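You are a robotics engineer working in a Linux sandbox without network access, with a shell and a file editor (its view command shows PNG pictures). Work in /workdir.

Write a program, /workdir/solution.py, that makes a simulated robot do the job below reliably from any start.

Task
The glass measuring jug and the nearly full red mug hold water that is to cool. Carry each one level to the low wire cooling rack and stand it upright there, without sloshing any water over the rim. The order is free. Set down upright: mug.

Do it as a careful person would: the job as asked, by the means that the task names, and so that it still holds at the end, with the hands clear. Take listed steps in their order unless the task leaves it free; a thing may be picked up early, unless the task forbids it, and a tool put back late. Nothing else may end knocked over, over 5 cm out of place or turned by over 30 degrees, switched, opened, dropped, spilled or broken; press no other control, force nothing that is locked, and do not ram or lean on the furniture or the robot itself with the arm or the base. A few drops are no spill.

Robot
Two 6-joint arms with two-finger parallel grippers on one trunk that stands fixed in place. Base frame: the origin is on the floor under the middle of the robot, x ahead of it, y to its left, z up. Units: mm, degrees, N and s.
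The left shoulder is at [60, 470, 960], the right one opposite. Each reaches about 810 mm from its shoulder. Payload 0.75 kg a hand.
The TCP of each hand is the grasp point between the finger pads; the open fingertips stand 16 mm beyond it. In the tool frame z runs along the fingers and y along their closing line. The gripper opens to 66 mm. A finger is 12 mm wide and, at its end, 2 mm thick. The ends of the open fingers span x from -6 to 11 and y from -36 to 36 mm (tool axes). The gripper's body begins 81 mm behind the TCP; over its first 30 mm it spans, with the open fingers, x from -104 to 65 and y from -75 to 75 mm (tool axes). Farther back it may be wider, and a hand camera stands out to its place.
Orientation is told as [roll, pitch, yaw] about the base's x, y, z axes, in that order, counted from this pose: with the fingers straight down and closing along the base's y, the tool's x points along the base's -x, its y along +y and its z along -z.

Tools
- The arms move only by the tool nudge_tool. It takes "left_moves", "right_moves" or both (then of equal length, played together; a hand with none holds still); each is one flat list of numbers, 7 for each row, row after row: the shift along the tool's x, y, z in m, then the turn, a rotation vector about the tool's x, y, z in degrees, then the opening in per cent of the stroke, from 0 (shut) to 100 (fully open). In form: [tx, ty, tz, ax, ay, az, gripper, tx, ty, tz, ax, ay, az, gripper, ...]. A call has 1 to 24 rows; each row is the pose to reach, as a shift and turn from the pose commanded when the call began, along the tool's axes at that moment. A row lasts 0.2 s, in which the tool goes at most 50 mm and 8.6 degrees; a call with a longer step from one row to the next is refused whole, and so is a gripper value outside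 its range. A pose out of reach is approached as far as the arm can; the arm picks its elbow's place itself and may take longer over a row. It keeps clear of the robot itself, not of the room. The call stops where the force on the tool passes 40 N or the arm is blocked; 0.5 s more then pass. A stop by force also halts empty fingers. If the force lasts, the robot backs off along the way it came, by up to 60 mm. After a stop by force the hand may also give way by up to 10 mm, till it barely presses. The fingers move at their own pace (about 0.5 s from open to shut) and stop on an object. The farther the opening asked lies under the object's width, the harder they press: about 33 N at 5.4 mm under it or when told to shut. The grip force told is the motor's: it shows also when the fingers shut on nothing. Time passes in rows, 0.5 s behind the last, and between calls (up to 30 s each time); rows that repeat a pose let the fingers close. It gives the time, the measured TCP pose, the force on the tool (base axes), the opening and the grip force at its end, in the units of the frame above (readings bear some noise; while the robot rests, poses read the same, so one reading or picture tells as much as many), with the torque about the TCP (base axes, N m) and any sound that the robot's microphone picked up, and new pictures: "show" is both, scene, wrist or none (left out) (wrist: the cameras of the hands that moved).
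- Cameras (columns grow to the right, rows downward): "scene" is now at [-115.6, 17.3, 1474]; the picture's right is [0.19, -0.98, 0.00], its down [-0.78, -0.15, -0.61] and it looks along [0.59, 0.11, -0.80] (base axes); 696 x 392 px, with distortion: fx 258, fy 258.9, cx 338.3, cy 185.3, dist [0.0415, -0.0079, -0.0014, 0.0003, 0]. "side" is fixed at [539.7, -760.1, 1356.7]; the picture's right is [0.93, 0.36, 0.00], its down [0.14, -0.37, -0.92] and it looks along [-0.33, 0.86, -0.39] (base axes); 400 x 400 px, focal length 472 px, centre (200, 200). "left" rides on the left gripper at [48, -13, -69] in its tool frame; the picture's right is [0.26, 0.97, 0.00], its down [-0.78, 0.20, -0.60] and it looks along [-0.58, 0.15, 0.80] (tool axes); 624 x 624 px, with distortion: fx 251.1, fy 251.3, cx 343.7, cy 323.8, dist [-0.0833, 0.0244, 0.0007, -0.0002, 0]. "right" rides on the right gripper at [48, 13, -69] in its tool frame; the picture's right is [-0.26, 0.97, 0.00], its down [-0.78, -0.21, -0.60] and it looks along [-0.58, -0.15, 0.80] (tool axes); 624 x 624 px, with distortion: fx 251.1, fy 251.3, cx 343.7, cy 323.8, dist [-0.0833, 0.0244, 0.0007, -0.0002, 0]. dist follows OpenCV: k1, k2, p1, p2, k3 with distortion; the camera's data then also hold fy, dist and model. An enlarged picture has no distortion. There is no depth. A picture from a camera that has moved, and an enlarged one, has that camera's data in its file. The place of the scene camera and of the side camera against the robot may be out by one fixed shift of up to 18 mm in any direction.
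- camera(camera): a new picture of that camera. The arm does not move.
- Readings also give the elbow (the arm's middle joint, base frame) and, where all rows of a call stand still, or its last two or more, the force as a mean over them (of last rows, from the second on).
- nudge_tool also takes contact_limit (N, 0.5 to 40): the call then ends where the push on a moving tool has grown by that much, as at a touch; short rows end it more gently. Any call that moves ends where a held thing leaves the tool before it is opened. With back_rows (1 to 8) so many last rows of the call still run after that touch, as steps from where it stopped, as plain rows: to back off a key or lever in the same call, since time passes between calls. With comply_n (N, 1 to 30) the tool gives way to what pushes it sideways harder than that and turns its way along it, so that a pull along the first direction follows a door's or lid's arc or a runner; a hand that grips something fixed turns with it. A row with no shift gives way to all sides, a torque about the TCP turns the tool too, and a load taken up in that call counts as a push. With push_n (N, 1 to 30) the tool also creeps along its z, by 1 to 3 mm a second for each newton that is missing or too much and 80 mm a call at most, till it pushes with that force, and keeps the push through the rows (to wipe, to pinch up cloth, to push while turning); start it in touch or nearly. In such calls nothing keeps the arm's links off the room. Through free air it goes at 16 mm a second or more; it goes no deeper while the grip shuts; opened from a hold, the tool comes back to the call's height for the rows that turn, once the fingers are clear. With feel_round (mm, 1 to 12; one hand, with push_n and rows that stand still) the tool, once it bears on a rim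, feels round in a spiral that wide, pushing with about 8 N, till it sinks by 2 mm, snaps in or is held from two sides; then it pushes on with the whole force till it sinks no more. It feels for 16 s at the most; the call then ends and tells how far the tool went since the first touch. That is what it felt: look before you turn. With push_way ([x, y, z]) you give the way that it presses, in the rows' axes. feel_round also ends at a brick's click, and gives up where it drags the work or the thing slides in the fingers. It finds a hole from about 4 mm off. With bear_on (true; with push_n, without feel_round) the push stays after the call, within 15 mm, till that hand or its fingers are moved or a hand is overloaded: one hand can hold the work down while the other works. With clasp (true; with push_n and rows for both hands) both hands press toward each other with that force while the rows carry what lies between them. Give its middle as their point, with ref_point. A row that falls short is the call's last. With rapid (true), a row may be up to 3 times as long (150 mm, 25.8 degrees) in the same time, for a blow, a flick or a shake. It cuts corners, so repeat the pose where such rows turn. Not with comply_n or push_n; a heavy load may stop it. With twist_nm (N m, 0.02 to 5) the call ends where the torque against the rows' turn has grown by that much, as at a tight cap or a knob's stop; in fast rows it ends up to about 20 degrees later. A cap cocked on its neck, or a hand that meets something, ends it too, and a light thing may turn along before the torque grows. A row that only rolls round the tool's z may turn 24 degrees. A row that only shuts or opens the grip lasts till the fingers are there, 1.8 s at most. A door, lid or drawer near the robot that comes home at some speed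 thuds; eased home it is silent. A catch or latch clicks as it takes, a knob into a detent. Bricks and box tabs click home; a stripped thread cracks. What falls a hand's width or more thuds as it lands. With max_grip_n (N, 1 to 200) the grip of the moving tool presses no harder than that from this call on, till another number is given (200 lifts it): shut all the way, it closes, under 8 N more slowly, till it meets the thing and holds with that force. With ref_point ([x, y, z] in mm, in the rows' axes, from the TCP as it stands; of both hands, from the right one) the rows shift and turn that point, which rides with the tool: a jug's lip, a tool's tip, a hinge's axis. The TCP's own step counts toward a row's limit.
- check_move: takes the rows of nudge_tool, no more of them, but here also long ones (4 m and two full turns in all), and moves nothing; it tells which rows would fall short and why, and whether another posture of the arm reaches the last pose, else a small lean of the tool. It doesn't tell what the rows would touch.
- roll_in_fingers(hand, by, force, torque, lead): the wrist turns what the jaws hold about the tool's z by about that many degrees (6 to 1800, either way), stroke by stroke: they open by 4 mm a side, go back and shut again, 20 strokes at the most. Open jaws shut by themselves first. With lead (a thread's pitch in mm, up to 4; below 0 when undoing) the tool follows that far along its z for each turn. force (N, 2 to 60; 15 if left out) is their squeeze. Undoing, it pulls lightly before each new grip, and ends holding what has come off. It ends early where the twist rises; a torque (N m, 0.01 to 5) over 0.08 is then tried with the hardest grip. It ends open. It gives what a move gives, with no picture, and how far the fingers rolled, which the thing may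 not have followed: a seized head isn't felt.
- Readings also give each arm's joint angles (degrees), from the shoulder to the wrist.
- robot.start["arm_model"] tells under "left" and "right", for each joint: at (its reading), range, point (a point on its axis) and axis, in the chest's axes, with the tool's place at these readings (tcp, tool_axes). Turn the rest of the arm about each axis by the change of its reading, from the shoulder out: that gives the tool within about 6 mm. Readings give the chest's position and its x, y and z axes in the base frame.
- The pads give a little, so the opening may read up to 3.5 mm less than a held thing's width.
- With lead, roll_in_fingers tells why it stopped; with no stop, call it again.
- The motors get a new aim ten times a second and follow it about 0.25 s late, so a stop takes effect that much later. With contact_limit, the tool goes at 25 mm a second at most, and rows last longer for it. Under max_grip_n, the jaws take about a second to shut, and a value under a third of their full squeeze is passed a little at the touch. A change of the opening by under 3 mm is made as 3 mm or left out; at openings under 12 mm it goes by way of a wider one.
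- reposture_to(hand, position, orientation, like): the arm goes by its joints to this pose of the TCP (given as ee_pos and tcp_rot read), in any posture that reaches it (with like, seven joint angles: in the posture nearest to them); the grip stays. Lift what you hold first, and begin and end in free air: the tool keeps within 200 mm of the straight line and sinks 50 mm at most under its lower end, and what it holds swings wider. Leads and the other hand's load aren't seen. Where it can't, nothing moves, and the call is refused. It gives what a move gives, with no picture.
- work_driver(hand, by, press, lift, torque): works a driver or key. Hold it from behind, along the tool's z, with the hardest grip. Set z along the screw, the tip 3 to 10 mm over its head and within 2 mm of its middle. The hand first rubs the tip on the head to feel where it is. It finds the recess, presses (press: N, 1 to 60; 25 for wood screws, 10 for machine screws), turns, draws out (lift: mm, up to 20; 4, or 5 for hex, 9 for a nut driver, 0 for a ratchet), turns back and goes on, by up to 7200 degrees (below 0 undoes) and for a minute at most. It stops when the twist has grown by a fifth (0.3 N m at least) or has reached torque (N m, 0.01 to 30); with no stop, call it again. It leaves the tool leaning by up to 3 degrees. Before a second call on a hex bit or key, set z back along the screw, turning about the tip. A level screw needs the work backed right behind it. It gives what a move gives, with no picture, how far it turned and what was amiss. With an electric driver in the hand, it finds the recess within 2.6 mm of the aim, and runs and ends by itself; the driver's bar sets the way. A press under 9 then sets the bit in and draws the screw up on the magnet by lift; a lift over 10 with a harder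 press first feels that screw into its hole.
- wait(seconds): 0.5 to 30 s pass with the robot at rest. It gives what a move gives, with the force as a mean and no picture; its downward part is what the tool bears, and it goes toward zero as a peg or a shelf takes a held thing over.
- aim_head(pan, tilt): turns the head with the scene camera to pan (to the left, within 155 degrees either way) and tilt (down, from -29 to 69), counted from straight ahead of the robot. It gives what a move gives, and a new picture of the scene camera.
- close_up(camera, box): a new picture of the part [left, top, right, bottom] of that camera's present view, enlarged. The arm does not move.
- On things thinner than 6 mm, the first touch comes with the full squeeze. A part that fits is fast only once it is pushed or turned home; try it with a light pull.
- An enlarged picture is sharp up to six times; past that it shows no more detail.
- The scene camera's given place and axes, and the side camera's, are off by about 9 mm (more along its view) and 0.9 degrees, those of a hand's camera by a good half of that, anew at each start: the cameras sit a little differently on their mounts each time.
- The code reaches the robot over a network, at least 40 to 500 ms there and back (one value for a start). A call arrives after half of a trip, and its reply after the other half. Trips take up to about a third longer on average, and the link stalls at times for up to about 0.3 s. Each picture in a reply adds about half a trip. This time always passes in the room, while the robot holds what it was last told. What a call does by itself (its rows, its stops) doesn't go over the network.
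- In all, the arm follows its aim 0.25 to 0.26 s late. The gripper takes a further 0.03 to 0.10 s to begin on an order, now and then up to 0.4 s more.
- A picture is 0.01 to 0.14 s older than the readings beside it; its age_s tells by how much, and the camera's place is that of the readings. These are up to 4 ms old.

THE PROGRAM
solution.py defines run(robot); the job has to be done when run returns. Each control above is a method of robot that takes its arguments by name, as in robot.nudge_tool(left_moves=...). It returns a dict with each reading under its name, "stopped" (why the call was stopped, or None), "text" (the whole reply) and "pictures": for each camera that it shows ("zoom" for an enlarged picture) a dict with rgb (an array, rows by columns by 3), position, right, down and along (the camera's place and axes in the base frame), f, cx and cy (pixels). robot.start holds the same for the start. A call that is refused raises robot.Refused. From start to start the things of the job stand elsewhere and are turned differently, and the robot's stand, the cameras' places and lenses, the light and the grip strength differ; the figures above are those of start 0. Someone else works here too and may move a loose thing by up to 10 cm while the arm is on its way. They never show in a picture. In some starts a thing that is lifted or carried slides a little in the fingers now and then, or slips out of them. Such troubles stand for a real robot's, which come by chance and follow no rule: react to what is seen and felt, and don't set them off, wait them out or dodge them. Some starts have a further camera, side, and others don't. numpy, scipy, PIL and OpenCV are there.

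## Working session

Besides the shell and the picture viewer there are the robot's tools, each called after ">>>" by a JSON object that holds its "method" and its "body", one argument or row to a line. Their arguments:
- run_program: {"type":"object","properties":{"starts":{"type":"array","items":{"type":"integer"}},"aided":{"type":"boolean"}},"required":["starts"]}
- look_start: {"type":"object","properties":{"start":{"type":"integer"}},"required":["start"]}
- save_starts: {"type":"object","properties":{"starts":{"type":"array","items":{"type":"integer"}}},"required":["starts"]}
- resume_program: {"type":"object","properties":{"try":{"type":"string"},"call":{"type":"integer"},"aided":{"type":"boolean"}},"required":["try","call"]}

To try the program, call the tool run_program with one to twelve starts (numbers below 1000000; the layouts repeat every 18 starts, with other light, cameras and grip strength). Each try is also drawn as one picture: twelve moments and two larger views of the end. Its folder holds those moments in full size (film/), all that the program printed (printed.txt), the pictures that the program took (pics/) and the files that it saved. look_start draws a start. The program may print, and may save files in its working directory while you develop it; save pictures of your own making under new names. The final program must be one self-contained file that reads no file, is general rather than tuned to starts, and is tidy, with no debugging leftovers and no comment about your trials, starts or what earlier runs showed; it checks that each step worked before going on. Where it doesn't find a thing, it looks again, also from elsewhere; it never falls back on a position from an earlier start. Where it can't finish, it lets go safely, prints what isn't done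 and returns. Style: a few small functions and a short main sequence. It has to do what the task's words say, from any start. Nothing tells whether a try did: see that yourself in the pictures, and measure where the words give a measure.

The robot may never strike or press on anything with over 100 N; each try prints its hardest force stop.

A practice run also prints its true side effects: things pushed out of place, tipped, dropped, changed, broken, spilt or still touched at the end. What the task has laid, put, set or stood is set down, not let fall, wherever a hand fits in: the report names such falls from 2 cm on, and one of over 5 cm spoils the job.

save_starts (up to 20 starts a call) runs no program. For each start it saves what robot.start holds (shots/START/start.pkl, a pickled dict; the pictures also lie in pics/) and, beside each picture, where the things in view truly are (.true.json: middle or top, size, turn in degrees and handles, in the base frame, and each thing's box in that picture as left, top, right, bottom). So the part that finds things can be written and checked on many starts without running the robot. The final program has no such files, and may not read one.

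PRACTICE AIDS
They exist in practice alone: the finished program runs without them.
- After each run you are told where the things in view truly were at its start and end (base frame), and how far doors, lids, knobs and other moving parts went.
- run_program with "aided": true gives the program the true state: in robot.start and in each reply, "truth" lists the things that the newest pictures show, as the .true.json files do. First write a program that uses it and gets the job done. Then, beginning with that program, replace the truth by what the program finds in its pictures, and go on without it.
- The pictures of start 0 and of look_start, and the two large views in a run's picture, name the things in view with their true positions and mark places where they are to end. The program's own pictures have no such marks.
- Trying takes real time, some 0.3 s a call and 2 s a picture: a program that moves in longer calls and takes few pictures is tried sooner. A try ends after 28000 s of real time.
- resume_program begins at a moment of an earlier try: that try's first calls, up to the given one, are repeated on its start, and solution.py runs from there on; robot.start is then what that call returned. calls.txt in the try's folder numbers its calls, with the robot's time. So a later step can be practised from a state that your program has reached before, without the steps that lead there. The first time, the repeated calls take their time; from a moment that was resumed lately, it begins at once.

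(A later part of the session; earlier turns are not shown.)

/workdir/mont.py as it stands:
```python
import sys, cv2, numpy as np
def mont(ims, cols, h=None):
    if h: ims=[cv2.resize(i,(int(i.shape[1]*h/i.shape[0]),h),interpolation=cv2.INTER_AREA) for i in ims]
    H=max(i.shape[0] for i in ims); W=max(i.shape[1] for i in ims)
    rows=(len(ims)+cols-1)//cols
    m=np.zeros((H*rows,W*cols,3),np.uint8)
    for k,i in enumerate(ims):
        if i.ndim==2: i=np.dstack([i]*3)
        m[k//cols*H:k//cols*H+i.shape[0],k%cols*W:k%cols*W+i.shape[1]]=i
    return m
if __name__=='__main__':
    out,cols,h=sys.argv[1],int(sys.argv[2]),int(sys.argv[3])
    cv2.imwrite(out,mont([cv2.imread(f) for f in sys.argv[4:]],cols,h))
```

>>> {"method": "run_program", "body": {
  "starts": [612,613,614,615,616,617,618,619,620,621,622,623]
}}

```text
start 612: the program ran to its end; ended at 142 s after 97 calls; force stops 0; side effects: none; picture: runs/079_start612/film.png
truly, at the start (base frame, mm): glass measuring jug middle [439.0, 465.0, 965.0], turned 78.0 degrees; cooling rack top [429.0, 82.0, 928.0], turned -94.0 degrees; mug middle [408.0, -295.0, 957.0], turned 147.0 degrees; cooling rack middle [429.0, 82.0, 919.0], turned -94.0 degrees; near left burner knob middle [671.0, -569.0, 926.0], turned to 0.0 degrees (shut 0.0, open 200.0)
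truly, at the end (base frame, mm): glass measuring jug middle [421.0, 201.0, 983.0], turned 74.0 degrees; cooling rack top [429.0, 82.0, 928.0], turned -94.0 degrees; mug middle [391.0, 7.0, 975.0], turned -174.0 degrees
truly, parts that move: near left burner knob turns from 0 (shut) to 200 (open) degrees: 0 at the start, 0 to 0 on the way, 0 at the end; stand mixer whisk turns from 0 (shut) to 360 (open) degrees: 0 at the start, 0 to 0 on the way, 0 at the end; stand mixer speed dial turns from 0 (shut) to 180 (open) degrees: 0 at the start, 0 to 0 on the way, 0 at the end; near right burner knob turns from 0 (shut) to 200 (open) degrees: 0 at the start, 0 to 0 on the way, 0 at the end

start 613: the program ran to its end; ended at 227 s after 141 calls; force stops 0; side effects: cooling rack was pushed out of place; picture: runs/079_start613/film.png
truly, at the start (base frame, mm): glass measuring jug middle [365.0, 503.0, 965.0], turned 108.0 degrees; cooling rack top [374.0, 133.0, 928.0], turned -85.0 degrees; mug middle [440.0, -171.0, 957.0], turned -123.0 degrees; cooling rack middle [374.0, 133.0, 919.0], turned -85.0 degrees; near left burner knob middle [621.0, -569.0, 926.0], turned to 0.0 degrees (shut 0.0, open 200.0); milk pan middle [710.0, -365.0, 973.0], turned 45.0 degrees; clear bowl cover middle [710.0, 641.0, 1142.0], turned -90.0 degrees
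truly, at the end (base frame, mm): glass measuring jug middle [353.0, 134.0, 983.0], turned 85.0 degrees; cooling rack top [382.0, 65.0, 928.0], turned -85.0 degrees; mug middle [368.0, -67.0, 975.0], turned -90.0 degrees; near left burner knob middle [621.0, -569.0, 926.0], turned to 0.0 degrees (shut 0.0, open 200.0); clear bowl cover middle [710.0, 641.0, 1142.0], turned -90.0 degrees; stand mixer whisk middle [710.0, 647.0, 1314.0], turned to 0.0 degrees (shut 0.0, open 360.0)
truly, parts that move: near left burner knob turns from 0 (shut) to 200 (open) degrees: 0 at the start, 0 to 0 on the way, 0 at the end; stand mixer whisk turns from 0 (shut) to 360 (open) degrees: 0 at the start, 0 to 0 on the way, 0 at the end
transfer: the jug is not where it was seen

start 614: the program ran to its end; ended at 182 s after 101 calls; force stops 0; side effects: none; picture: runs/079_start614/film.png
truly, at the start (base frame, mm): glass measuring jug middle [373.0, 383.0, 965.0], turned -104.0 degrees; cooling rack top [436.0, -29.0, 928.0], turned 103.0 degrees; mug middle [524.0, -373.0, 957.0], turned 170.0 degrees; cooling rack middle [436.0, -29.0, 919.0], turned 103.0 degrees
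truly, at the end (base frame, mm): glass measuring jug middle [406.0, 84.0, 983.0], turned -107.0 degrees; cooling rack top [436.0, -29.0, 928.0], turned 103.0 degrees; mug middle [429.0, -131.0, 975.0], turned 175.0 degrees
truly, parts that move: stand mixer whisk turns from 0 (shut) to 360 (open) degrees: 0 at the start, 0 to 0 on the way, 0 at the end; near left burner knob turns from 0 (shut) to 200 (open) degrees: 0 at the start, 0 to 0 on the way, 0 at the end; near right burner knob turns from 0 (shut) to 200 (open) degrees: 0 at the start, 0 to 0 on the way, 0 at the end; far right burner knob turns from 0 (shut) to 200 (open) degrees: 0 at the start, 0 to 0 on the way, 0 at the end

start 615: the program ran to its end; ended at 167 s after 100 calls; force stops 0; side effects: none; picture: runs/079_start615/film.png
truly, at the start (base frame, mm): glass measuring jug middle [392.0, 449.0, 965.0], turned 135.0 degrees; cooling rack top [403.0, 30.0, 928.0], turned -87.0 degrees; mug middle [467.0, -265.0, 957.0], turned -5.0 degrees; cooling rack middle [403.0, 30.0, 919.0], turned -87.0 degrees
truly, at the end (base frame, mm): glass measuring jug middle [355.0, 143.0, 983.0], turned 79.0 degrees; cooling rack top [403.0, 30.0, 928.0], turned -87.0 degrees; mug middle [381.0, -45.0, 975.0], turned -10.0 degrees; clear bowl cover middle [710.0, 591.0, 1142.0], turned -90.0 degrees; near left burner knob middle [621.0, -619.0, 926.0], turned to 0.0 degrees (shut 0.0, open 200.0); stand mixer whisk middle [710.0, 597.0, 1314.0], turned to 0.0 degrees (shut 0.0, open 360.0); steel mixer bowl middle [718.0, 566.0, 1029.0], turned -71.0 degrees; milk pan middle [710.0, -415.0, 973.0], turned 45.0 degrees
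truly, parts that move: near left burner knob turns from 0 (shut) to 200 (open) degrees: 0 at the start, 0 to 0 on the way, 0 at the end; stand mixer whisk turns from 0 (shut) to 360 (open) degrees: 0 at the start, 0 to 0 on the way, 0 at the end; stand mixer speed dial turns from 0 (shut) to 180 (open) degrees: 0 at the start, 0 to 0 on the way, 0 at the end; near right burner knob turns from 0 (shut) to 200 (open) degrees: 0 at the start, 0 to 0 on the way, 0 at the end

start 616: the program ran to its end; ended at 169 s after 93 calls; force stops 0; side effects: none; picture: runs/079_start616/film.png
truly, at the start (base frame, mm): glass measuring jug middle [480.0, 365.0, 965.0], turned 160.0 degrees; cooling rack top [450.0, 0.0, 928.0], turned -90.0 degrees; mug middle [370.0, -313.0, 957.0], turned -171.0 degrees; cooling rack middle [450.0, 0.0, 919.0], turned -90.0 degrees
truly, at the end (base frame, mm): glass measuring jug middle [432.0, 85.0, 983.0], turned 87.0 degrees; cooling rack top [450.0, 0.0, 928.0], turned -90.0 degrees; mug middle [422.0, -92.0, 975.0], turned -171.0 degrees
truly, parts that move: stand mixer whisk turns from 0 (shut) to 360 (open) degrees: 0 at the start, 0 to 0 on the way, 0 at the end; near left burner knob turns from 0 (shut) to 200 (open) degrees: 0 at the start, 0 to 0 on the way, 0 at the end

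start 617: the program ran to its end; ended at 163 s after 106 calls; force stops 0; side effects: none; picture: runs/079_start617/film.png
truly, at the start (base frame, mm): glass measuring jug middle [429.0, 334.0, 965.0], turned 162.0 degrees; cooling rack top [392.0, 9.0, 928.0], turned -95.0 degrees; mug middle [449.0, -438.0, 957.0], turned -159.0 degrees; cooling rack middle [392.0, 9.0, 919.0], turned -95.0 degrees
truly, at the end (base frame, mm): glass measuring jug middle [386.0, 111.0, 983.0], turned 167.0 degrees; cooling rack top [392.0, 9.0, 928.0], turned -95.0 degrees; mug middle [347.0, -115.0, 975.0], turned -93.0 degrees; clear bowl cover middle [710.0, 541.0, 1142.0], turned -90.0 degrees; stand mixer speed dial middle [655.0, 762.0, 1080.0], turned to 0.0 degrees (shut 0.0, open 180.0); near left burner knob middle [621.0, -669.0, 926.0], turned to 0.0 degrees (shut 0.0, open 200.0); stand mixer whisk middle [710.0, 547.0, 1314.0], turned to 0.0 degrees (shut 0.0, open 360.0); milk pan middle [710.0, -465.0, 973.0], turned 45.0 degrees; steel mixer bowl middle [718.0, 516.0, 1029.0], turned -71.0 degrees
truly, parts that move: stand mixer speed dial turns from 0 (shut) to 180 (open) degrees: 0 at the start, 0 to 0 on the way, 0 at the end; stand mixer whisk turns from 0 (shut) to 360 (open) degrees: 0 at the start, 0 to 0 on the way, 0 at the end; near left burner knob turns from 0 (shut) to 200 (open) degrees: 0 at the start, 0 to 0 on the way, 0 at the end; near right burner knob turns from 0 (shut) to 200 (open) degrees: 0 at the start, 0 to 0 on the way, 0 at the end

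start 618: the program ran to its end; ended at 217 s after 132 calls; force stops 0; side effects: none; picture: runs/079_start618/film.png
truly, at the start (base frame, mm): glass measuring jug middle [390.0, 424.0, 965.0], turned 9.0 degrees; cooling rack top [469.0, 24.0, 928.0], turned 93.0 degrees; mug middle [408.0, -329.0, 957.0], turned -89.0 degrees; cooling rack middle [469.0, 24.0, 919.0], turned 93.0 degrees
truly, at the end (base frame, mm): glass measuring jug middle [411.0, 151.0, 983.0], turned 3.0 degrees; cooling rack top [469.0, 24.0, 928.0], turned 93.0 degrees; mug middle [448.0, -82.0, 975.0], turned -90.0 degrees
truly, parts that move: stand mixer whisk turns from 0 (shut) to 360 (open) degrees: 0 at the start, 0 to 0 on the way, 0 at the end; stand mixer speed dial turns from 0 (shut) to 180 (open) degrees: 0 at the start, 0 to 0 on the way, 0 at the end
transfer: the mug slid 9 mm in the fingers

start 619: the program ran to its end; ended at 215 s after 129 calls; force stops 0; side effects: none; picture: runs/079_start619/film.png
truly, at the start (base frame, mm): glass measuring jug middle [458.0, 317.0, 965.0], turned 63.0 degrees; cooling rack top [453.0, -72.0, 928.0], turned -99.0 degrees; mug middle [523.0, -404.0, 957.0], turned 74.0 degrees; cooling rack middle [453.0, -72.0, 919.0], turned -99.0 degrees; stand mixer plug middle [640.0, 828.0, 1090.0], turned 0.0 degrees; stand mixer speed dial middle [705.0, 662.0, 1080.0], turned to 0.0 degrees (shut 0.0, open 180.0)
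truly, at the end (base frame, mm): glass measuring jug middle [449.0, 9.0, 983.0], turned 68.0 degrees; cooling rack top [453.0, -72.0, 928.0], turned -99.0 degrees; mug middle [420.0, -151.0, 975.0], turned 77.0 degrees; stand mixer speed dial middle [705.0, 662.0, 1080.0], turned to 0.0 degrees (shut 0.0, open 180.0); stand mixer plug middle [640.0, 828.0, 1090.0], turned 0.0 degrees
truly, parts that move: stand mixer speed dial turns from 0 (shut) to 180 (open) degrees: 0 at the start, 0 to 0 on the way, 0 at the end; stand mixer whisk turns from 0 (shut) to 360 (open) degrees: 0 at the start, 0 to 0 on the way, 0 at the end; stand mixer head turns from 0 (shut) to 58 (open) degrees: 58 at the start, 58 to 58 on the way, 58 at the end; near left burner knob turns from 0 (shut) to 200 (open) degrees: 0 at the start, 0 to 0 on the way, 0 at the end; near right burner knob turns from 0 (shut) to 200 (open) degrees: 0 at the start, 0 to 0 on the way, 0 at the end
transfer: the jug slid 14 mm in the fingers

start 620: the program ran to its end; ended at 187 s after 126 calls; force stops 0; side effects: none; picture: runs/079_start620/film.png
truly, at the start (base frame, mm): glass measuring jug middle [517.0, 370.0, 965.0], turned 90.0 degrees; cooling rack top [435.0, 34.0, 928.0], turned -77.0 degrees; mug middle [511.0, -264.0, 957.0], turned -92.0 degrees; cooling rack middle [435.0, 34.0, 919.0], turned -77.0 degrees
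truly, at the end (base frame, mm): glass measuring jug middle [362.0, 114.0, 983.0], turned 65.0 degrees; cooling rack top [435.0, 34.0, 928.0], turned -77.0 degrees; mug middle [429.0, -87.0, 975.0], turned -89.0 degrees
truly, parts that move: near left burner knob turns from 0 (shut) to 200 (open) degrees: 0 at the start, 0 to 0 on the way, 0 at the end; stand mixer whisk turns from 0 (shut) to 360 (open) degrees: 0 at the start, 0 to 0 on the way, 0 at the end; stand mixer speed dial turns from 0 (shut) to 180 (open) degrees: 0 at the start, 0 to 0 on the way, 0 at the end; stand mixer head turns from 0 (shut) to 58 (open) degrees: 58 at the start, 58 to 58 on the way, 58 at the end
transfer: the jug slid 15 mm in the fingers

start 621: the program ran to its end; ended at 158 s after 102 calls; force stops 0; side effects: none; picture: runs/079_start621/film.png
truly, at the start (base frame, mm): glass measuring jug middle [432.0, 469.0, 965.0], turned 163.0 degrees; cooling rack top [445.0, 116.0, 928.0], turned 97.0 degrees; mug middle [521.0, -227.0, 957.0], turned -16.0 degrees; cooling rack middle [445.0, 116.0, 919.0], turned 97.0 degrees
truly, at the end (base frame, mm): glass measuring jug middle [426.0, 154.0, 983.0], turned 94.0 degrees; cooling rack top [445.0, 116.0, 928.0], turned 97.0 degrees; mug middle [458.0, -23.0, 975.0], turned 2.0 degrees
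truly, parts that move: near left burner knob turns from 0 (shut) to 200 (open) degrees: 0 at the start, 0 to 0 on the way, 0 at the end; stand mixer whisk turns from 0 (shut) to 360 (open) degrees: 0 at the start, 0 to 0 on the way, 0 at the end

start 622: the program ran to its end; ended at 158 s after 99 calls; force stops 0; side effects: none; picture: runs/079_start622/film.png
truly, at the start (base frame, mm): glass measuring jug middle [446.0, 437.0, 965.0], turned 74.0 degrees; cooling rack top [400.0, 50.0, 928.0], turned -90.0 degrees; mug middle [490.0, -307.0, 957.0], turned -84.0 degrees; cooling rack middle [400.0, 50.0, 919.0], turned -90.0 degrees
truly, at the end (base frame, mm): glass measuring jug middle [368.0, 127.0, 983.0], turned 57.0 degrees; cooling rack top [400.0, 50.0, 928.0], turned -90.0 degrees; mug middle [379.0, -87.0, 975.0], turned -82.0 degrees; clear bowl cover middle [710.0, 591.0, 1142.0], turned -90.0 degrees; near left burner knob middle [621.0, -619.0, 926.0], turned to 0.0 degrees (shut 0.0, open 200.0); stand mixer whisk middle [710.0, 597.0, 1314.0], turned to 0.0 degrees (shut 0.0, open 360.0); steel mixer bowl middle [719.0, 566.0, 1029.0], turned -71.0 degrees
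truly, parts that move: stand mixer whisk turns from 0 (shut) to 360 (open) degrees: 0 at the start, 0 to 0 on the way, 0 at the end; near left burner knob turns from 0 (shut) to 200 (open) degrees: 0 at the start, 0 to 0 on the way, 0 at the end; stand mixer speed dial turns from 0 (shut) to 180 (open) degrees: 0 at the start, 0 to 0 on the way, 0 at the end; stand mixer head turns from 0 (shut) to 58 (open) degrees: 58 at the start, 58 to 58 on the way, 58 at the end; near right burner knob turns from 0 (shut) to 200 (open) degrees: 0 at the start, 0 to 0 on the way, 0 at the end

start 623: the program ran to its end; ended at 143 s after 89 calls; force stops 0; side effects: none; picture: runs/079_start623/film.png
truly, at the start (base frame, mm): glass measuring jug middle [446.0, 316.0, 965.0], turned 83.0 degrees; cooling rack top [394.0, -42.0, 928.0], turned -74.0 degrees; mug middle [311.0, -346.0, 957.0], turned -86.0 degrees; cooling rack middle [394.0, -42.0, 919.0], turned -74.0 degrees
truly, at the end (base frame, mm): glass measuring jug middle [349.0, 19.0, 983.0], turned 77.0 degrees; cooling rack top [394.0, -42.0, 928.0], turned -74.0 degrees; mug middle [411.0, -184.0, 975.0], turned -85.0 degrees; stand mixer speed dial middle [655.0, 712.0, 1080.0], turned to 0.0 degrees (shut 0.0, open 180.0); clear bowl cover middle [710.0, 491.0, 1142.0], turned -90.0 degrees; milk pan middle [710.0, -515.0, 973.0], turned 45.0 degrees; stand mixer whisk middle [710.0, 497.0, 1314.0], turned to 0.0 degrees (shut 0.0, open 360.0); stand mixer plug middle [590.0, 878.0, 1090.0], turned 0.0 degrees; near left burner knob middle [621.0, -719.0, 926.0], turned to 0.0 degrees (shut 0.0, open 200.0)
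truly, parts that move: stand mixer speed dial turns from 0 (shut) to 180 (open) degrees: 0 at the start, 0 to 0 on the way, 0 at the end; near left burner knob turns from 0 (shut) to 200 (open) degrees: 0 at the start, 0 to 0 on the way, 0 at the end; stand mixer whisk turns from 0 (shut) to 360 (open) degrees: 0 at the start, 0 to 0 on the way, 0 at the end; stand mixer head turns from 0 (shut) to 58 (open) degrees: 58 at the start, 58 to 58 on the way, 58 at the end
```

>>> {"method": "run_program", "body": {
  "starts": [624,625,626,627,628,629,8447,73912,216035,468290,590771,841506]
}}

```text
start 624: the program ran to its end; ended at 163 s after 99 calls; force stops 0; side effects: none; picture: runs/080_start624/film.png
truly, at the start (base frame, mm): glass measuring jug middle [398.0, 459.0, 965.0], turned -13.0 degrees; cooling rack top [397.0, -25.0, 928.0], turned 85.0 degrees; mug middle [363.0, -299.0, 957.0], turned 9.0 degrees; cooling rack middle [397.0, -25.0, 919.0], turned 85.0 degrees
truly, at the end (base frame, mm): glass measuring jug middle [385.0, 87.0, 983.0], turned -104.0 degrees; cooling rack top [397.0, -25.0, 928.0], turned 85.0 degrees; mug middle [375.0, -123.0, 975.0], turned 9.0 degrees; clear bowl cover middle [710.0, 541.0, 1142.0], turned -90.0 degrees; near left burner knob middle [621.0, -669.0, 926.0], turned to 0.0 degrees (shut 0.0, open 200.0); stand mixer speed dial middle [655.0, 762.0, 1080.0], turned to 0.0 degrees (shut 0.0, open 180.0); stand mixer whisk middle [710.0, 547.0, 1314.0], turned to 0.0 degrees (shut 0.0, open 360.0); milk pan middle [710.0, -465.0, 973.0], turned 45.0 degrees; steel mixer bowl middle [718.0, 516.0, 1029.0], turned -71.0 degrees
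truly, parts that move: stand mixer speed dial turns from 0 (shut) to 180 (open) degrees: 0 at the start, 0 to 0 on the way, 0 at the end; stand mixer whisk turns from 0 (shut) to 360 (open) degrees: 0 at the start, 0 to 0 on the way, 0 at the end; near left burner knob turns from 0 (shut) to 200 (open) degrees: 0 at the start, 0 to 0 on the way, 0 at the end

start 625: the program ran to its end; ended at 157 s after 95 calls; force stops 0; side effects: none; picture: runs/080_start625/film.png
truly, at the start (base frame, mm): glass measuring jug middle [425.0, 399.0, 965.0], turned 107.0 degrees; cooling rack top [383.0, 66.0, 928.0], turned 97.0 degrees; mug middle [310.0, -273.0, 957.0], turned -56.0 degrees; cooling rack middle [383.0, 66.0, 919.0], turned 97.0 degrees
truly, at the end (base frame, mm): glass measuring jug middle [344.0, 184.0, 983.0], turned 82.0 degrees; cooling rack top [383.0, 66.0, 928.0], turned 97.0 degrees; mug middle [381.0, -30.0, 975.0], turned -75.0 degrees; clear bowl cover middle [710.0, 591.0, 1142.0], turned -90.0 degrees; near left burner knob middle [621.0, -619.0, 926.0], turned to 0.0 degrees (shut 0.0, open 200.0); stand mixer whisk middle [710.0, 597.0, 1314.0], turned to 0.0 degrees (shut 0.0, open 360.0); steel mixer bowl middle [718.0, 566.0, 1029.0], turned -71.0 degrees; milk pan middle [710.0, -415.0, 973.0], turned 45.0 degrees
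truly, parts that move: stand mixer whisk turns from 0 (shut) to 360 (open) degrees: 0 at the start, 0 to 0 on the way, 0 at the end; near left burner knob turns from 0 (shut) to 200 (open) degrees: 0 at the start, 0 to 0 on the way, 0 at the end; stand mixer speed dial turns from 0 (shut) to 180 (open) degrees: 0 at the start, 0 to 0 on the way, 0 at the end

start 626: the program ran to its end; ended at 143 s after 97 calls; force stops 0; side effects: none; picture: runs/080_start626/film.png
truly, at the start (base frame, mm): glass measuring jug middle [437.0, 417.0, 965.0], turned 34.0 degrees; cooling rack top [450.0, 50.0, 928.0], turned -90.0 degrees; mug middle [388.0, -315.0, 957.0], turned -174.0 degrees; cooling rack middle [450.0, 50.0, 919.0], turned -90.0 degrees
truly, at the end (base frame, mm): glass measuring jug middle [385.0, 155.0, 983.0], turned 35.0 degrees; cooling rack top [450.0, 50.0, 928.0], turned -90.0 degrees; mug middle [395.0, -55.0, 975.0], turned -163.0 degrees
truly, parts that move: stand mixer whisk turns from 0 (shut) to 360 (open) degrees: 0 at the start, 0 to 0 on the way, 0 at the end; stand mixer speed dial turns from 0 (shut) to 180 (open) degrees: 0 at the start, 0 to 0 on the way, 0 at the end; near left burner knob turns from 0 (shut) to 200 (open) degrees: 0 at the start, 0 to 0 on the way, 0 at the end

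start 627: the program ran to its end; ended at 165 s after 91 calls; force stops 0; side effects: none; picture: runs/080_start627/film.png
truly, at the start (base frame, mm): glass measuring jug middle [457.0, 381.0, 965.0], turned -123.0 degrees; cooling rack top [450.0, 50.0, 928.0], turned -90.0 degrees; mug middle [417.0, -279.0, 957.0], turned -69.0 degrees; cooling rack middle [450.0, 50.0, 919.0], turned -90.0 degrees
truly, at the end (base frame, mm): glass measuring jug middle [437.0, 166.0, 983.0], turned -125.0 degrees; cooling rack top [450.0, 50.0, 928.0], turned -90.0 degrees; mug middle [438.0, -80.0, 975.0], turned -74.0 degrees
truly, parts that move: near left burner knob turns from 0 (shut) to 200 (open) degrees: 0 at the start, 0 to 0 on the way, 0 at the end; stand mixer whisk turns from 0 (shut) to 360 (open) degrees: 0 at the start, 0 to 0 on the way, 0 at the end

start 628: the program ran to its end; ended at 179 s after 127 calls; force stops 0; side effects: none; picture: runs/080_start628/film.png
truly, at the start (base frame, mm): glass measuring jug middle [350.0, 535.0, 965.0], turned -78.0 degrees; cooling rack top [400.0, 140.0, 928.0], turned 73.0 degrees; mug middle [308.0, -159.0, 957.0], turned 175.0 degrees; cooling rack middle [400.0, 140.0, 919.0], turned 73.0 degrees; clear bowl cover middle [710.0, 641.0, 1142.0], turned -90.0 degrees; steel mixer bowl middle [718.0, 616.0, 1029.0], turned -71.0 degrees; near left burner knob middle [621.0, -569.0, 926.0], turned to 0.0 degrees (shut 0.0, open 200.0); milk pan middle [710.0, -365.0, 973.0], turned 45.0 degrees
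truly, at the end (base frame, mm): glass measuring jug middle [402.0, 274.0, 983.0], turned -90.0 degrees; cooling rack top [400.0, 140.0, 928.0], turned 73.0 degrees; mug middle [320.0, 56.0, 975.0], turned -165.0 degrees; near left burner knob middle [621.0, -569.0, 926.0], turned to 0.0 degrees (shut 0.0, open 200.0); clear bowl cover middle [710.0, 641.0, 1142.0], turned -90.0 degrees; stand mixer whisk middle [710.0, 647.0, 1314.0], turned to 0.0 degrees (shut 0.0, open 360.0); steel mixer bowl middle [718.0, 616.0, 1029.0], turned -71.0 degrees
truly, parts that move: near left burner knob turns from 0 (shut) to 200 (open) degrees: 0 at the start, 0 to 0 on the way, 0 at the end; stand mixer whisk turns from 0 (shut) to 360 (open) degrees: 0 at the start, 0 to 0 on the way, 0 at the end; stand mixer speed dial turns from 0 (shut) to 180 (open) degrees: 0 at the start, 0 to 0 on the way, 0 at the end
transfer: the mug slid 9 mm in the fingers

start 629: the program ran to its end; ended at 121 s after 88 calls; force stops 0; side effects: none; picture: runs/080_start629/film.png
truly, at the start (base frame, mm): glass measuring jug middle [550.0, 345.0, 965.0], turned -111.0 degrees; cooling rack top [468.0, -15.0, 928.0], turned -92.0 degrees; mug middle [455.0, -329.0, 957.0], turned 27.0 degrees; cooling rack middle [468.0, -15.0, 919.0], turned -92.0 degrees
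truly, at the end (base frame, mm): glass measuring jug middle [451.0, 125.0, 983.0], turned -111.0 degrees; cooling rack top [468.0, -15.0, 928.0], turned -92.0 degrees; mug middle [441.0, -73.0, 975.0], turned 74.0 degrees
truly, parts that move: stand mixer whisk turns from 0 (shut) to 360 (open) degrees: 0 at the start, 0 to 0 on the way, 0 at the end; stand mixer speed dial turns from 0 (shut) to 180 (open) degrees: 0 at the start, 0 to 0 on the way, 0 at the end; stand mixer head turns from 0 (shut) to 58 (open) degrees: 58 at the start, 58 to 58 on the way, 58 at the end

start 8447: the program ran to its end; ended at 233 s after 145 calls; force stops 0; side effects: none; picture: runs/080_start8447/film.png
truly, at the start (base frame, mm): glass measuring jug middle [429.0, 333.0, 965.0], turned 162.0 degrees; cooling rack top [392.0, 9.0, 928.0], turned -95.0 degrees; mug middle [449.0, -438.0, 957.0], turned -159.0 degrees; cooling rack middle [392.0, 9.0, 919.0], turned -95.0 degrees
truly, at the end (base frame, mm): glass measuring jug middle [405.0, 136.0, 983.0], turned 172.0 degrees; cooling rack top [392.0, 9.0, 928.0], turned -95.0 degrees; mug middle [366.0, -89.0, 975.0], turned -90.0 degrees; clear bowl cover middle [710.0, 541.0, 1142.0], turned -90.0 degrees; stand mixer speed dial middle [655.0, 762.0, 1080.0], turned to 0.0 degrees (shut 0.0, open 180.0); near left burner knob middle [621.0, -669.0, 926.0], turned to 0.0 degrees (shut 0.0, open 200.0); stand mixer whisk middle [710.0, 547.0, 1314.0], turned to 0.0 degrees (shut 0.0, open 360.0); steel mixer bowl middle [719.0, 516.0, 1029.0], turned -71.0 degrees; milk pan middle [710.0, -465.0, 973.0], turned 45.0 degrees
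truly, parts that move: stand mixer speed dial turns from 0 (shut) to 180 (open) degrees: 0 at the start, 0 to 0 on the way, 0 at the end; stand mixer whisk turns from 0 (shut) to 360 (open) degrees: 0 at the start, 0 to 0 on the way, 0 at the end; near left burner knob turns from 0 (shut) to 200 (open) degrees: 0 at the start, 0 to 0 on the way, 0 at the end; near right burner knob turns from 0 (shut) to 200 (open) degrees: 0 at the start, 0 to 0 on the way, 0 at the end
transfer: the mug is not where it was seen

start 73912: the program ran to its end; ended at 249 s after 167 calls; force stops 0; side effects: spilled 6 ml or g; cooling rack was pushed out of place; something was spilt; picture: runs/080_start73912/film.png
truly, at the start (base frame, mm): glass measuring jug middle [480.0, 365.0, 965.0], turned 160.0 degrees; cooling rack top [450.0, 0.0, 928.0], turned -90.0 degrees; mug middle [370.0, -313.0, 957.0], turned -171.0 degrees; cooling rack middle [450.0, 0.0, 919.0], turned -90.0 degrees
truly, at the end (base frame, mm): glass measuring jug middle [429.0, -4.0, 983.0], turned 74.0 degrees; cooling rack top [450.0, -78.0, 928.0], turned -89.0 degrees; mug middle [426.0, -187.0, 975.0], turned -173.0 degrees
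truly, parts that move: stand mixer whisk turns from 0 (shut) to 360 (open) degrees: 0 at the start, 0 to 0 on the way, 0 at the end; near left burner knob turns from 0 (shut) to 200 (open) degrees: 0 at the start, 0 to 0 on the way, 0 at the end
transfer: the jug slid 17 mm in the fingers
transfer: the jug is not where it was seen

start 216035: the program ran to its end; ended at 150 s after 94 calls; force stops 0; side effects: none; picture: runs/080_start216035/film.png
truly, at the start (base frame, mm): glass measuring jug middle [550.0, 345.0, 965.0], turned -111.0 degrees; cooling rack top [468.0, -15.0, 928.0], turned -92.0 degrees; mug middle [455.0, -329.0, 957.0], turned 27.0 degrees; cooling rack middle [468.0, -15.0, 919.0], turned -92.0 degrees
truly, at the end (base frame, mm): glass measuring jug middle [451.0, 112.0, 983.0], turned -105.0 degrees; cooling rack top [468.0, -15.0, 928.0], turned -92.0 degrees; mug middle [447.0, -95.0, 975.0], turned 72.0 degrees
truly, parts that move: stand mixer whisk turns from 0 (shut) to 360 (open) degrees: 0 at the start, 0 to 0 on the way, 0 at the end; stand mixer speed dial turns from 0 (shut) to 180 (open) degrees: 0 at the start, 0 to 0 on the way, 0 at the end; stand mixer head turns from 0 (shut) to 58 (open) degrees: 58 at the start, 58 to 58 on the way, 58 at the end

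start 468290: the program ran to its end; ended at 135 s after 100 calls; force stops 0; side effects: none; picture: runs/080_start468290/film.png
truly, at the start (base frame, mm): glass measuring jug middle [372.0, 383.0, 965.0], turned -104.0 degrees; cooling rack top [436.0, -29.0, 928.0], turned 103.0 degrees; mug middle [524.0, -373.0, 957.0], turned 170.0 degrees; cooling rack middle [436.0, -29.0, 919.0], turned 103.0 degrees
truly, at the end (base frame, mm): glass measuring jug middle [397.0, 72.0, 983.0], turned -107.0 degrees; cooling rack top [436.0, -29.0, 928.0], turned 103.0 degrees; mug middle [424.0, -141.0, 975.0], turned 171.0 degrees
truly, parts that move: stand mixer whisk turns from 0 (shut) to 360 (open) degrees: 0 at the start, 0 to 0 on the way, 0 at the end; near left burner knob turns from 0 (shut) to 200 (open) degrees: 0 at the start, 0 to 0 on the way, 0 at the end; near right burner knob turns from 0 (shut) to 200 (open) degrees: 0 at the start, 0 to 0 on the way, 0 at the end; far right burner knob turns from 0 (shut) to 200 (open) degrees: 0 at the start, 0 to 0 on the way, 0 at the end

start 590771: the program ran to its end; ended at 148 s after 88 calls; force stops 0; side effects: none; picture: runs/080_start590771/film.png
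truly, at the start (base frame, mm): glass measuring jug middle [446.0, 316.0, 965.0], turned 83.0 degrees; cooling rack top [394.0, -42.0, 928.0], turned -74.0 degrees; mug middle [311.0, -346.0, 957.0], turned -86.0 degrees; cooling rack middle [394.0, -42.0, 919.0], turned -74.0 degrees
truly, at the end (base frame, mm): glass measuring jug middle [333.0, 54.0, 983.0], turned 72.0 degrees; cooling rack top [394.0, -42.0, 928.0], turned -74.0 degrees; mug middle [397.0, -148.0, 975.0], turned -86.0 degrees; stand mixer speed dial middle [655.0, 712.0, 1080.0], turned to 0.0 degrees (shut 0.0, open 180.0); clear bowl cover middle [710.0, 491.0, 1142.0], turned -90.0 degrees; milk pan middle [710.0, -515.0, 973.0], turned 45.0 degrees; stand mixer whisk middle [710.0, 497.0, 1314.0], turned to 0.0 degrees (shut 0.0, open 360.0); stand mixer plug middle [590.0, 878.0, 1090.0], turned 0.0 degrees; near left burner knob middle [621.0, -719.0, 926.0], turned to 0.0 degrees (shut 0.0, open 200.0); steel mixer bowl middle [718.0, 466.0, 1029.0], turned -71.0 degrees
truly, parts that move: stand mixer speed dial turns from 0 (shut) to 180 (open) degrees: 0 at the start, 0 to 0 on the way, 0 at the end; near left burner knob turns from 0 (shut) to 200 (open) degrees: 0 at the start, 0 to 0 on the way, 0 at the end; stand mixer whisk turns from 0 (shut) to 360 (open) degrees: 0 at the start, 0 to 0 on the way, 0 at the end; stand mixer head turns from 0 (shut) to 58 (open) degrees: 58 at the start, 58 to 58 on the way, 58 at the end

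start 841506: the program ran to its end; ended at 139 s after 94 calls; force stops 0; side effects: none; picture: runs/080_start841506/film.png
truly, at the start (base frame, mm): glass measuring jug middle [390.0, 424.0, 965.0], turned 9.0 degrees; cooling rack top [469.0, 24.0, 928.0], turned 93.0 degrees; mug middle [408.0, -329.0, 957.0], turned -89.0 degrees; cooling rack middle [469.0, 24.0, 919.0], turned 93.0 degrees
truly, at the end (base frame, mm): glass measuring jug middle [414.0, 102.0, 983.0], turned 10.0 degrees; cooling rack top [469.0, 24.0, 928.0], turned 93.0 degrees; mug middle [448.0, -134.0, 975.0], turned -93.0 degrees
truly, parts that move: stand mixer whisk turns from 0 (shut) to 360 (open) degrees: 0 at the start, 0 to 0 on the way, 0 at the end; stand mixer speed dial turns from 0 (shut) to 180 (open) degrees: 0 at the start, 0 to 0 on the way, 0 at the end; near left burner knob turns from 0 (shut) to 200 (open) degrees: 0 at the start, 0 to 0 on the way, 0 at the end
```

```bash
cd /workdir && for d in runs/079_start613 runs/080_start73912; do ls $d/pics | grep png | tr '\n' ' '; echo; echo; done; python3 mont.py my/a.png 4 400 $(ls runs/079_start613/pics/*_left.png | sed -n 9,16p); python3 mont.py my/b.png 5 340 $(ls runs/080_start73912/pics/*_left.png | sed -n 9,28p); sed -n 18,62p runs/079_start613/calls.txt | tr '\n' ';'; echo; sed -n 18,95p runs/080_start73912/calls.txt | tr '\n' ';'
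```

```text
000_left.png 000_right.png 000_scene.png 000_side.png 003_scene.png 004_zoom.png 005_zoom.png 006_zoom.png 007_scene.png 008_left.png 011_left.png 013_left.png 016_left.png 017_left.png 020_left.png 022_left.png 030_left.png 032_zoom.png 033_left.png 036_zoom.png 037_left.png 039_zoom.png 040_left.png 043_zoom.png 044_left.png 055_left.png 059_scene.png 060_zoom.png 061_zoom.png 062_zoom.png 063_scene.png 064_left.png 067_left.png 069_left.png 072_left.png 073_left.png 076_left.png 078_left.png 085_left.png 088_zoom.png 089_left.png 091_zoom.png 114_left.png 118_scene.png 119_zoom.png 120_zoom.png 121_zoom.png 122_scene.png 123_right.png 126_right.png 129_right.png 131_right.png 132_right.png 134_right.png 137_right.png 142_right.png 146_zoom.png 147_right.png 149_zoom.png 159_right.png 163_scene.png 164_zoom.png 165_zoom.png 166_zoom.png 

000_left.png 000_right.png 000_scene.png 000_side.png 004_scene.png 005_zoom.png 006_zoom.png 007_zoom.png 008_scene.png 009_left.png 013_left.png 016_left.png 018_left.png 019_left.png 022_left.png 024_left.png 028_left.png 030_zoom.png 031_left.png 035_zoom.png 036_left.png 045_left.png 049_scene.png 050_zoom.png 051_zoom.png 052_zoom.png 053_scene.png 054_left.png 056_left.png 059_left.png 061_left.png 062_left.png 065_left.png 068_left.png 072_left.png 075_zoom.png 076_left.png 079_zoom.png 080_left.png 090_left.png 094_scene.png 095_zoom.png 096_zoom.png 097_zoom.png 098_scene.png 099_left.png 101_left.png 104_left.png 106_left.png 107_left.png 110_left.png 112_left.png 117_left.png 120_zoom.png 121_left.png 123_zoom.png 142_left.png 147_scene.png 148_zoom.png 149_zoom.png 150_zoom.png 151_scene.png 152_right.png 155_right.png 158_right.png 160_right.png 161_right.png 163_right.png 165_right.png 169_right.png 171_zoom.png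 172_right.png 174_zoom.png 187_right.png 192_scene.png 193_zoom.png 194_zoom.png 195_zoom.png 

18 33.0 s nudge_tool;19 33.3 s camera;20 35.8 s nudge_tool;21 37.0 s nudge_tool;22 38.2 s nudge_tool;23 39.5 s nudge_tool;24 42.6 s nudge_tool;25 42.9 s camera;26 44.8 s nudge_tool;27 45.2 s close_up;28 46.0 s camera;29 48.6 s nudge_tool;30 49.0 s close_up;31 49.9 s camera;32 51.5 s nudge_tool;33 51.8 s close_up;34 52.7 s camera;35 55.4 s nudge_tool;36 55.8 s close_up;37 56.7 s camera;38 58.4 s nudge_tool;39 59.8 s nudge_tool;40 61.3 s nudge_tool;41 62.8 s nudge_tool;42 64.2 s nudge_tool;43 65.5 s nudge_tool;44 68.1 s nudge_tool;45 70.4 s nudge_tool;46 70.7 s camera;47 74.8 s nudge_tool;48 78.8 s nudge_tool;49 80.2 s aim_head;50 80.7 s close_up;51 81.2 s close_up;52 81.7 s close_up;53 84.0 s camera;54 84.5 s camera;55 89.7 s nudge_tool;56 90.0 s camera;57 94.4 s nudge_tool;58 94.8 s camera;59 96.8 s nudge_tool;60 97.1 s camera;61 99.5 s camera;62 103.8 s nudge_tool;
18 30.4 s camera;19 32.0 s nudge_tool;20 32.1 s camera;21 34.5 s nudge_tool;22 37.5 s nudge_tool;23 37.7 s camera;24 39.2 s nudge_tool;25 39.4 s close_up;26 39.8 s camera;27 45.3 s nudge_tool;28 46.5 s nudge_tool;29 46.6 s close_up;30 47.0 s camera;31 48.3 s nudge_tool;32 49.5 s nudge_tool;33 50.8 s nudge_tool;34 51.8 s nudge_tool;35 54.5 s nudge_tool;36 56.9 s nudge_tool;37 57.0 s camera;38 59.9 s nudge_tool;39 63.7 s nudge_tool;40 64.8 s aim_head;41 65.0 s close_up;42 65.2 s close_up;43 65.4 s close_up;44 66.8 s camera;45 67.0 s camera;46 71.1 s nudge_tool;47 71.2 s camera;48 75.3 s nudge_tool;49 75.5 s camera;50 77.2 s nudge_tool;51 77.4 s camera;52 80.4 s camera;53 84.2 s nudge_tool;54 84.3 s camera;55 85.9 s nudge_tool;56 86.1 s camera;57 88.5 s nudge_tool;58 91.5 s nudge_tool;59 91.6 s camera;60 93.1 s nudge_tool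;61 94.3 s nudge_tool;62 94.5 s close_up;63 95.0 s camera;64 97.3 s nudge_tool;65 97.5 s close_up;66 98.0 s camera;67 99.3 s nudge_tool;68 100.5 s nudge_tool;69 101.7 s nudge_tool;70 103.0 s nudge_tool;71 104.2 s nudge_tool;72 106.7 s nudge_tool;73 108.5 s nudge_tool;74 108.7 s camera;75 112.1 s nudge_tool;76 117.0 s nudge_tool;77 118.1 s aim_head;78 118.3 s close_up;79 118.6 s close_up;80 118.9 s close_up;81 120.7 s camera;82 120.9 s camera;83 126.1 s nudge_tool;84 126.2 s camera;85 130.1 s nudge_tool;86 130.3 s camera;87 132.0 s nudge_tool;88 132.1 s camera;89 133.8 s camera;90 137.8 s nudge_tool;91 137.9 s camera;92 139.5 s nudge_tool;93 139.6 s camera;94 142.0 s nudge_tool;95 143.1 s nudge_tool;
```

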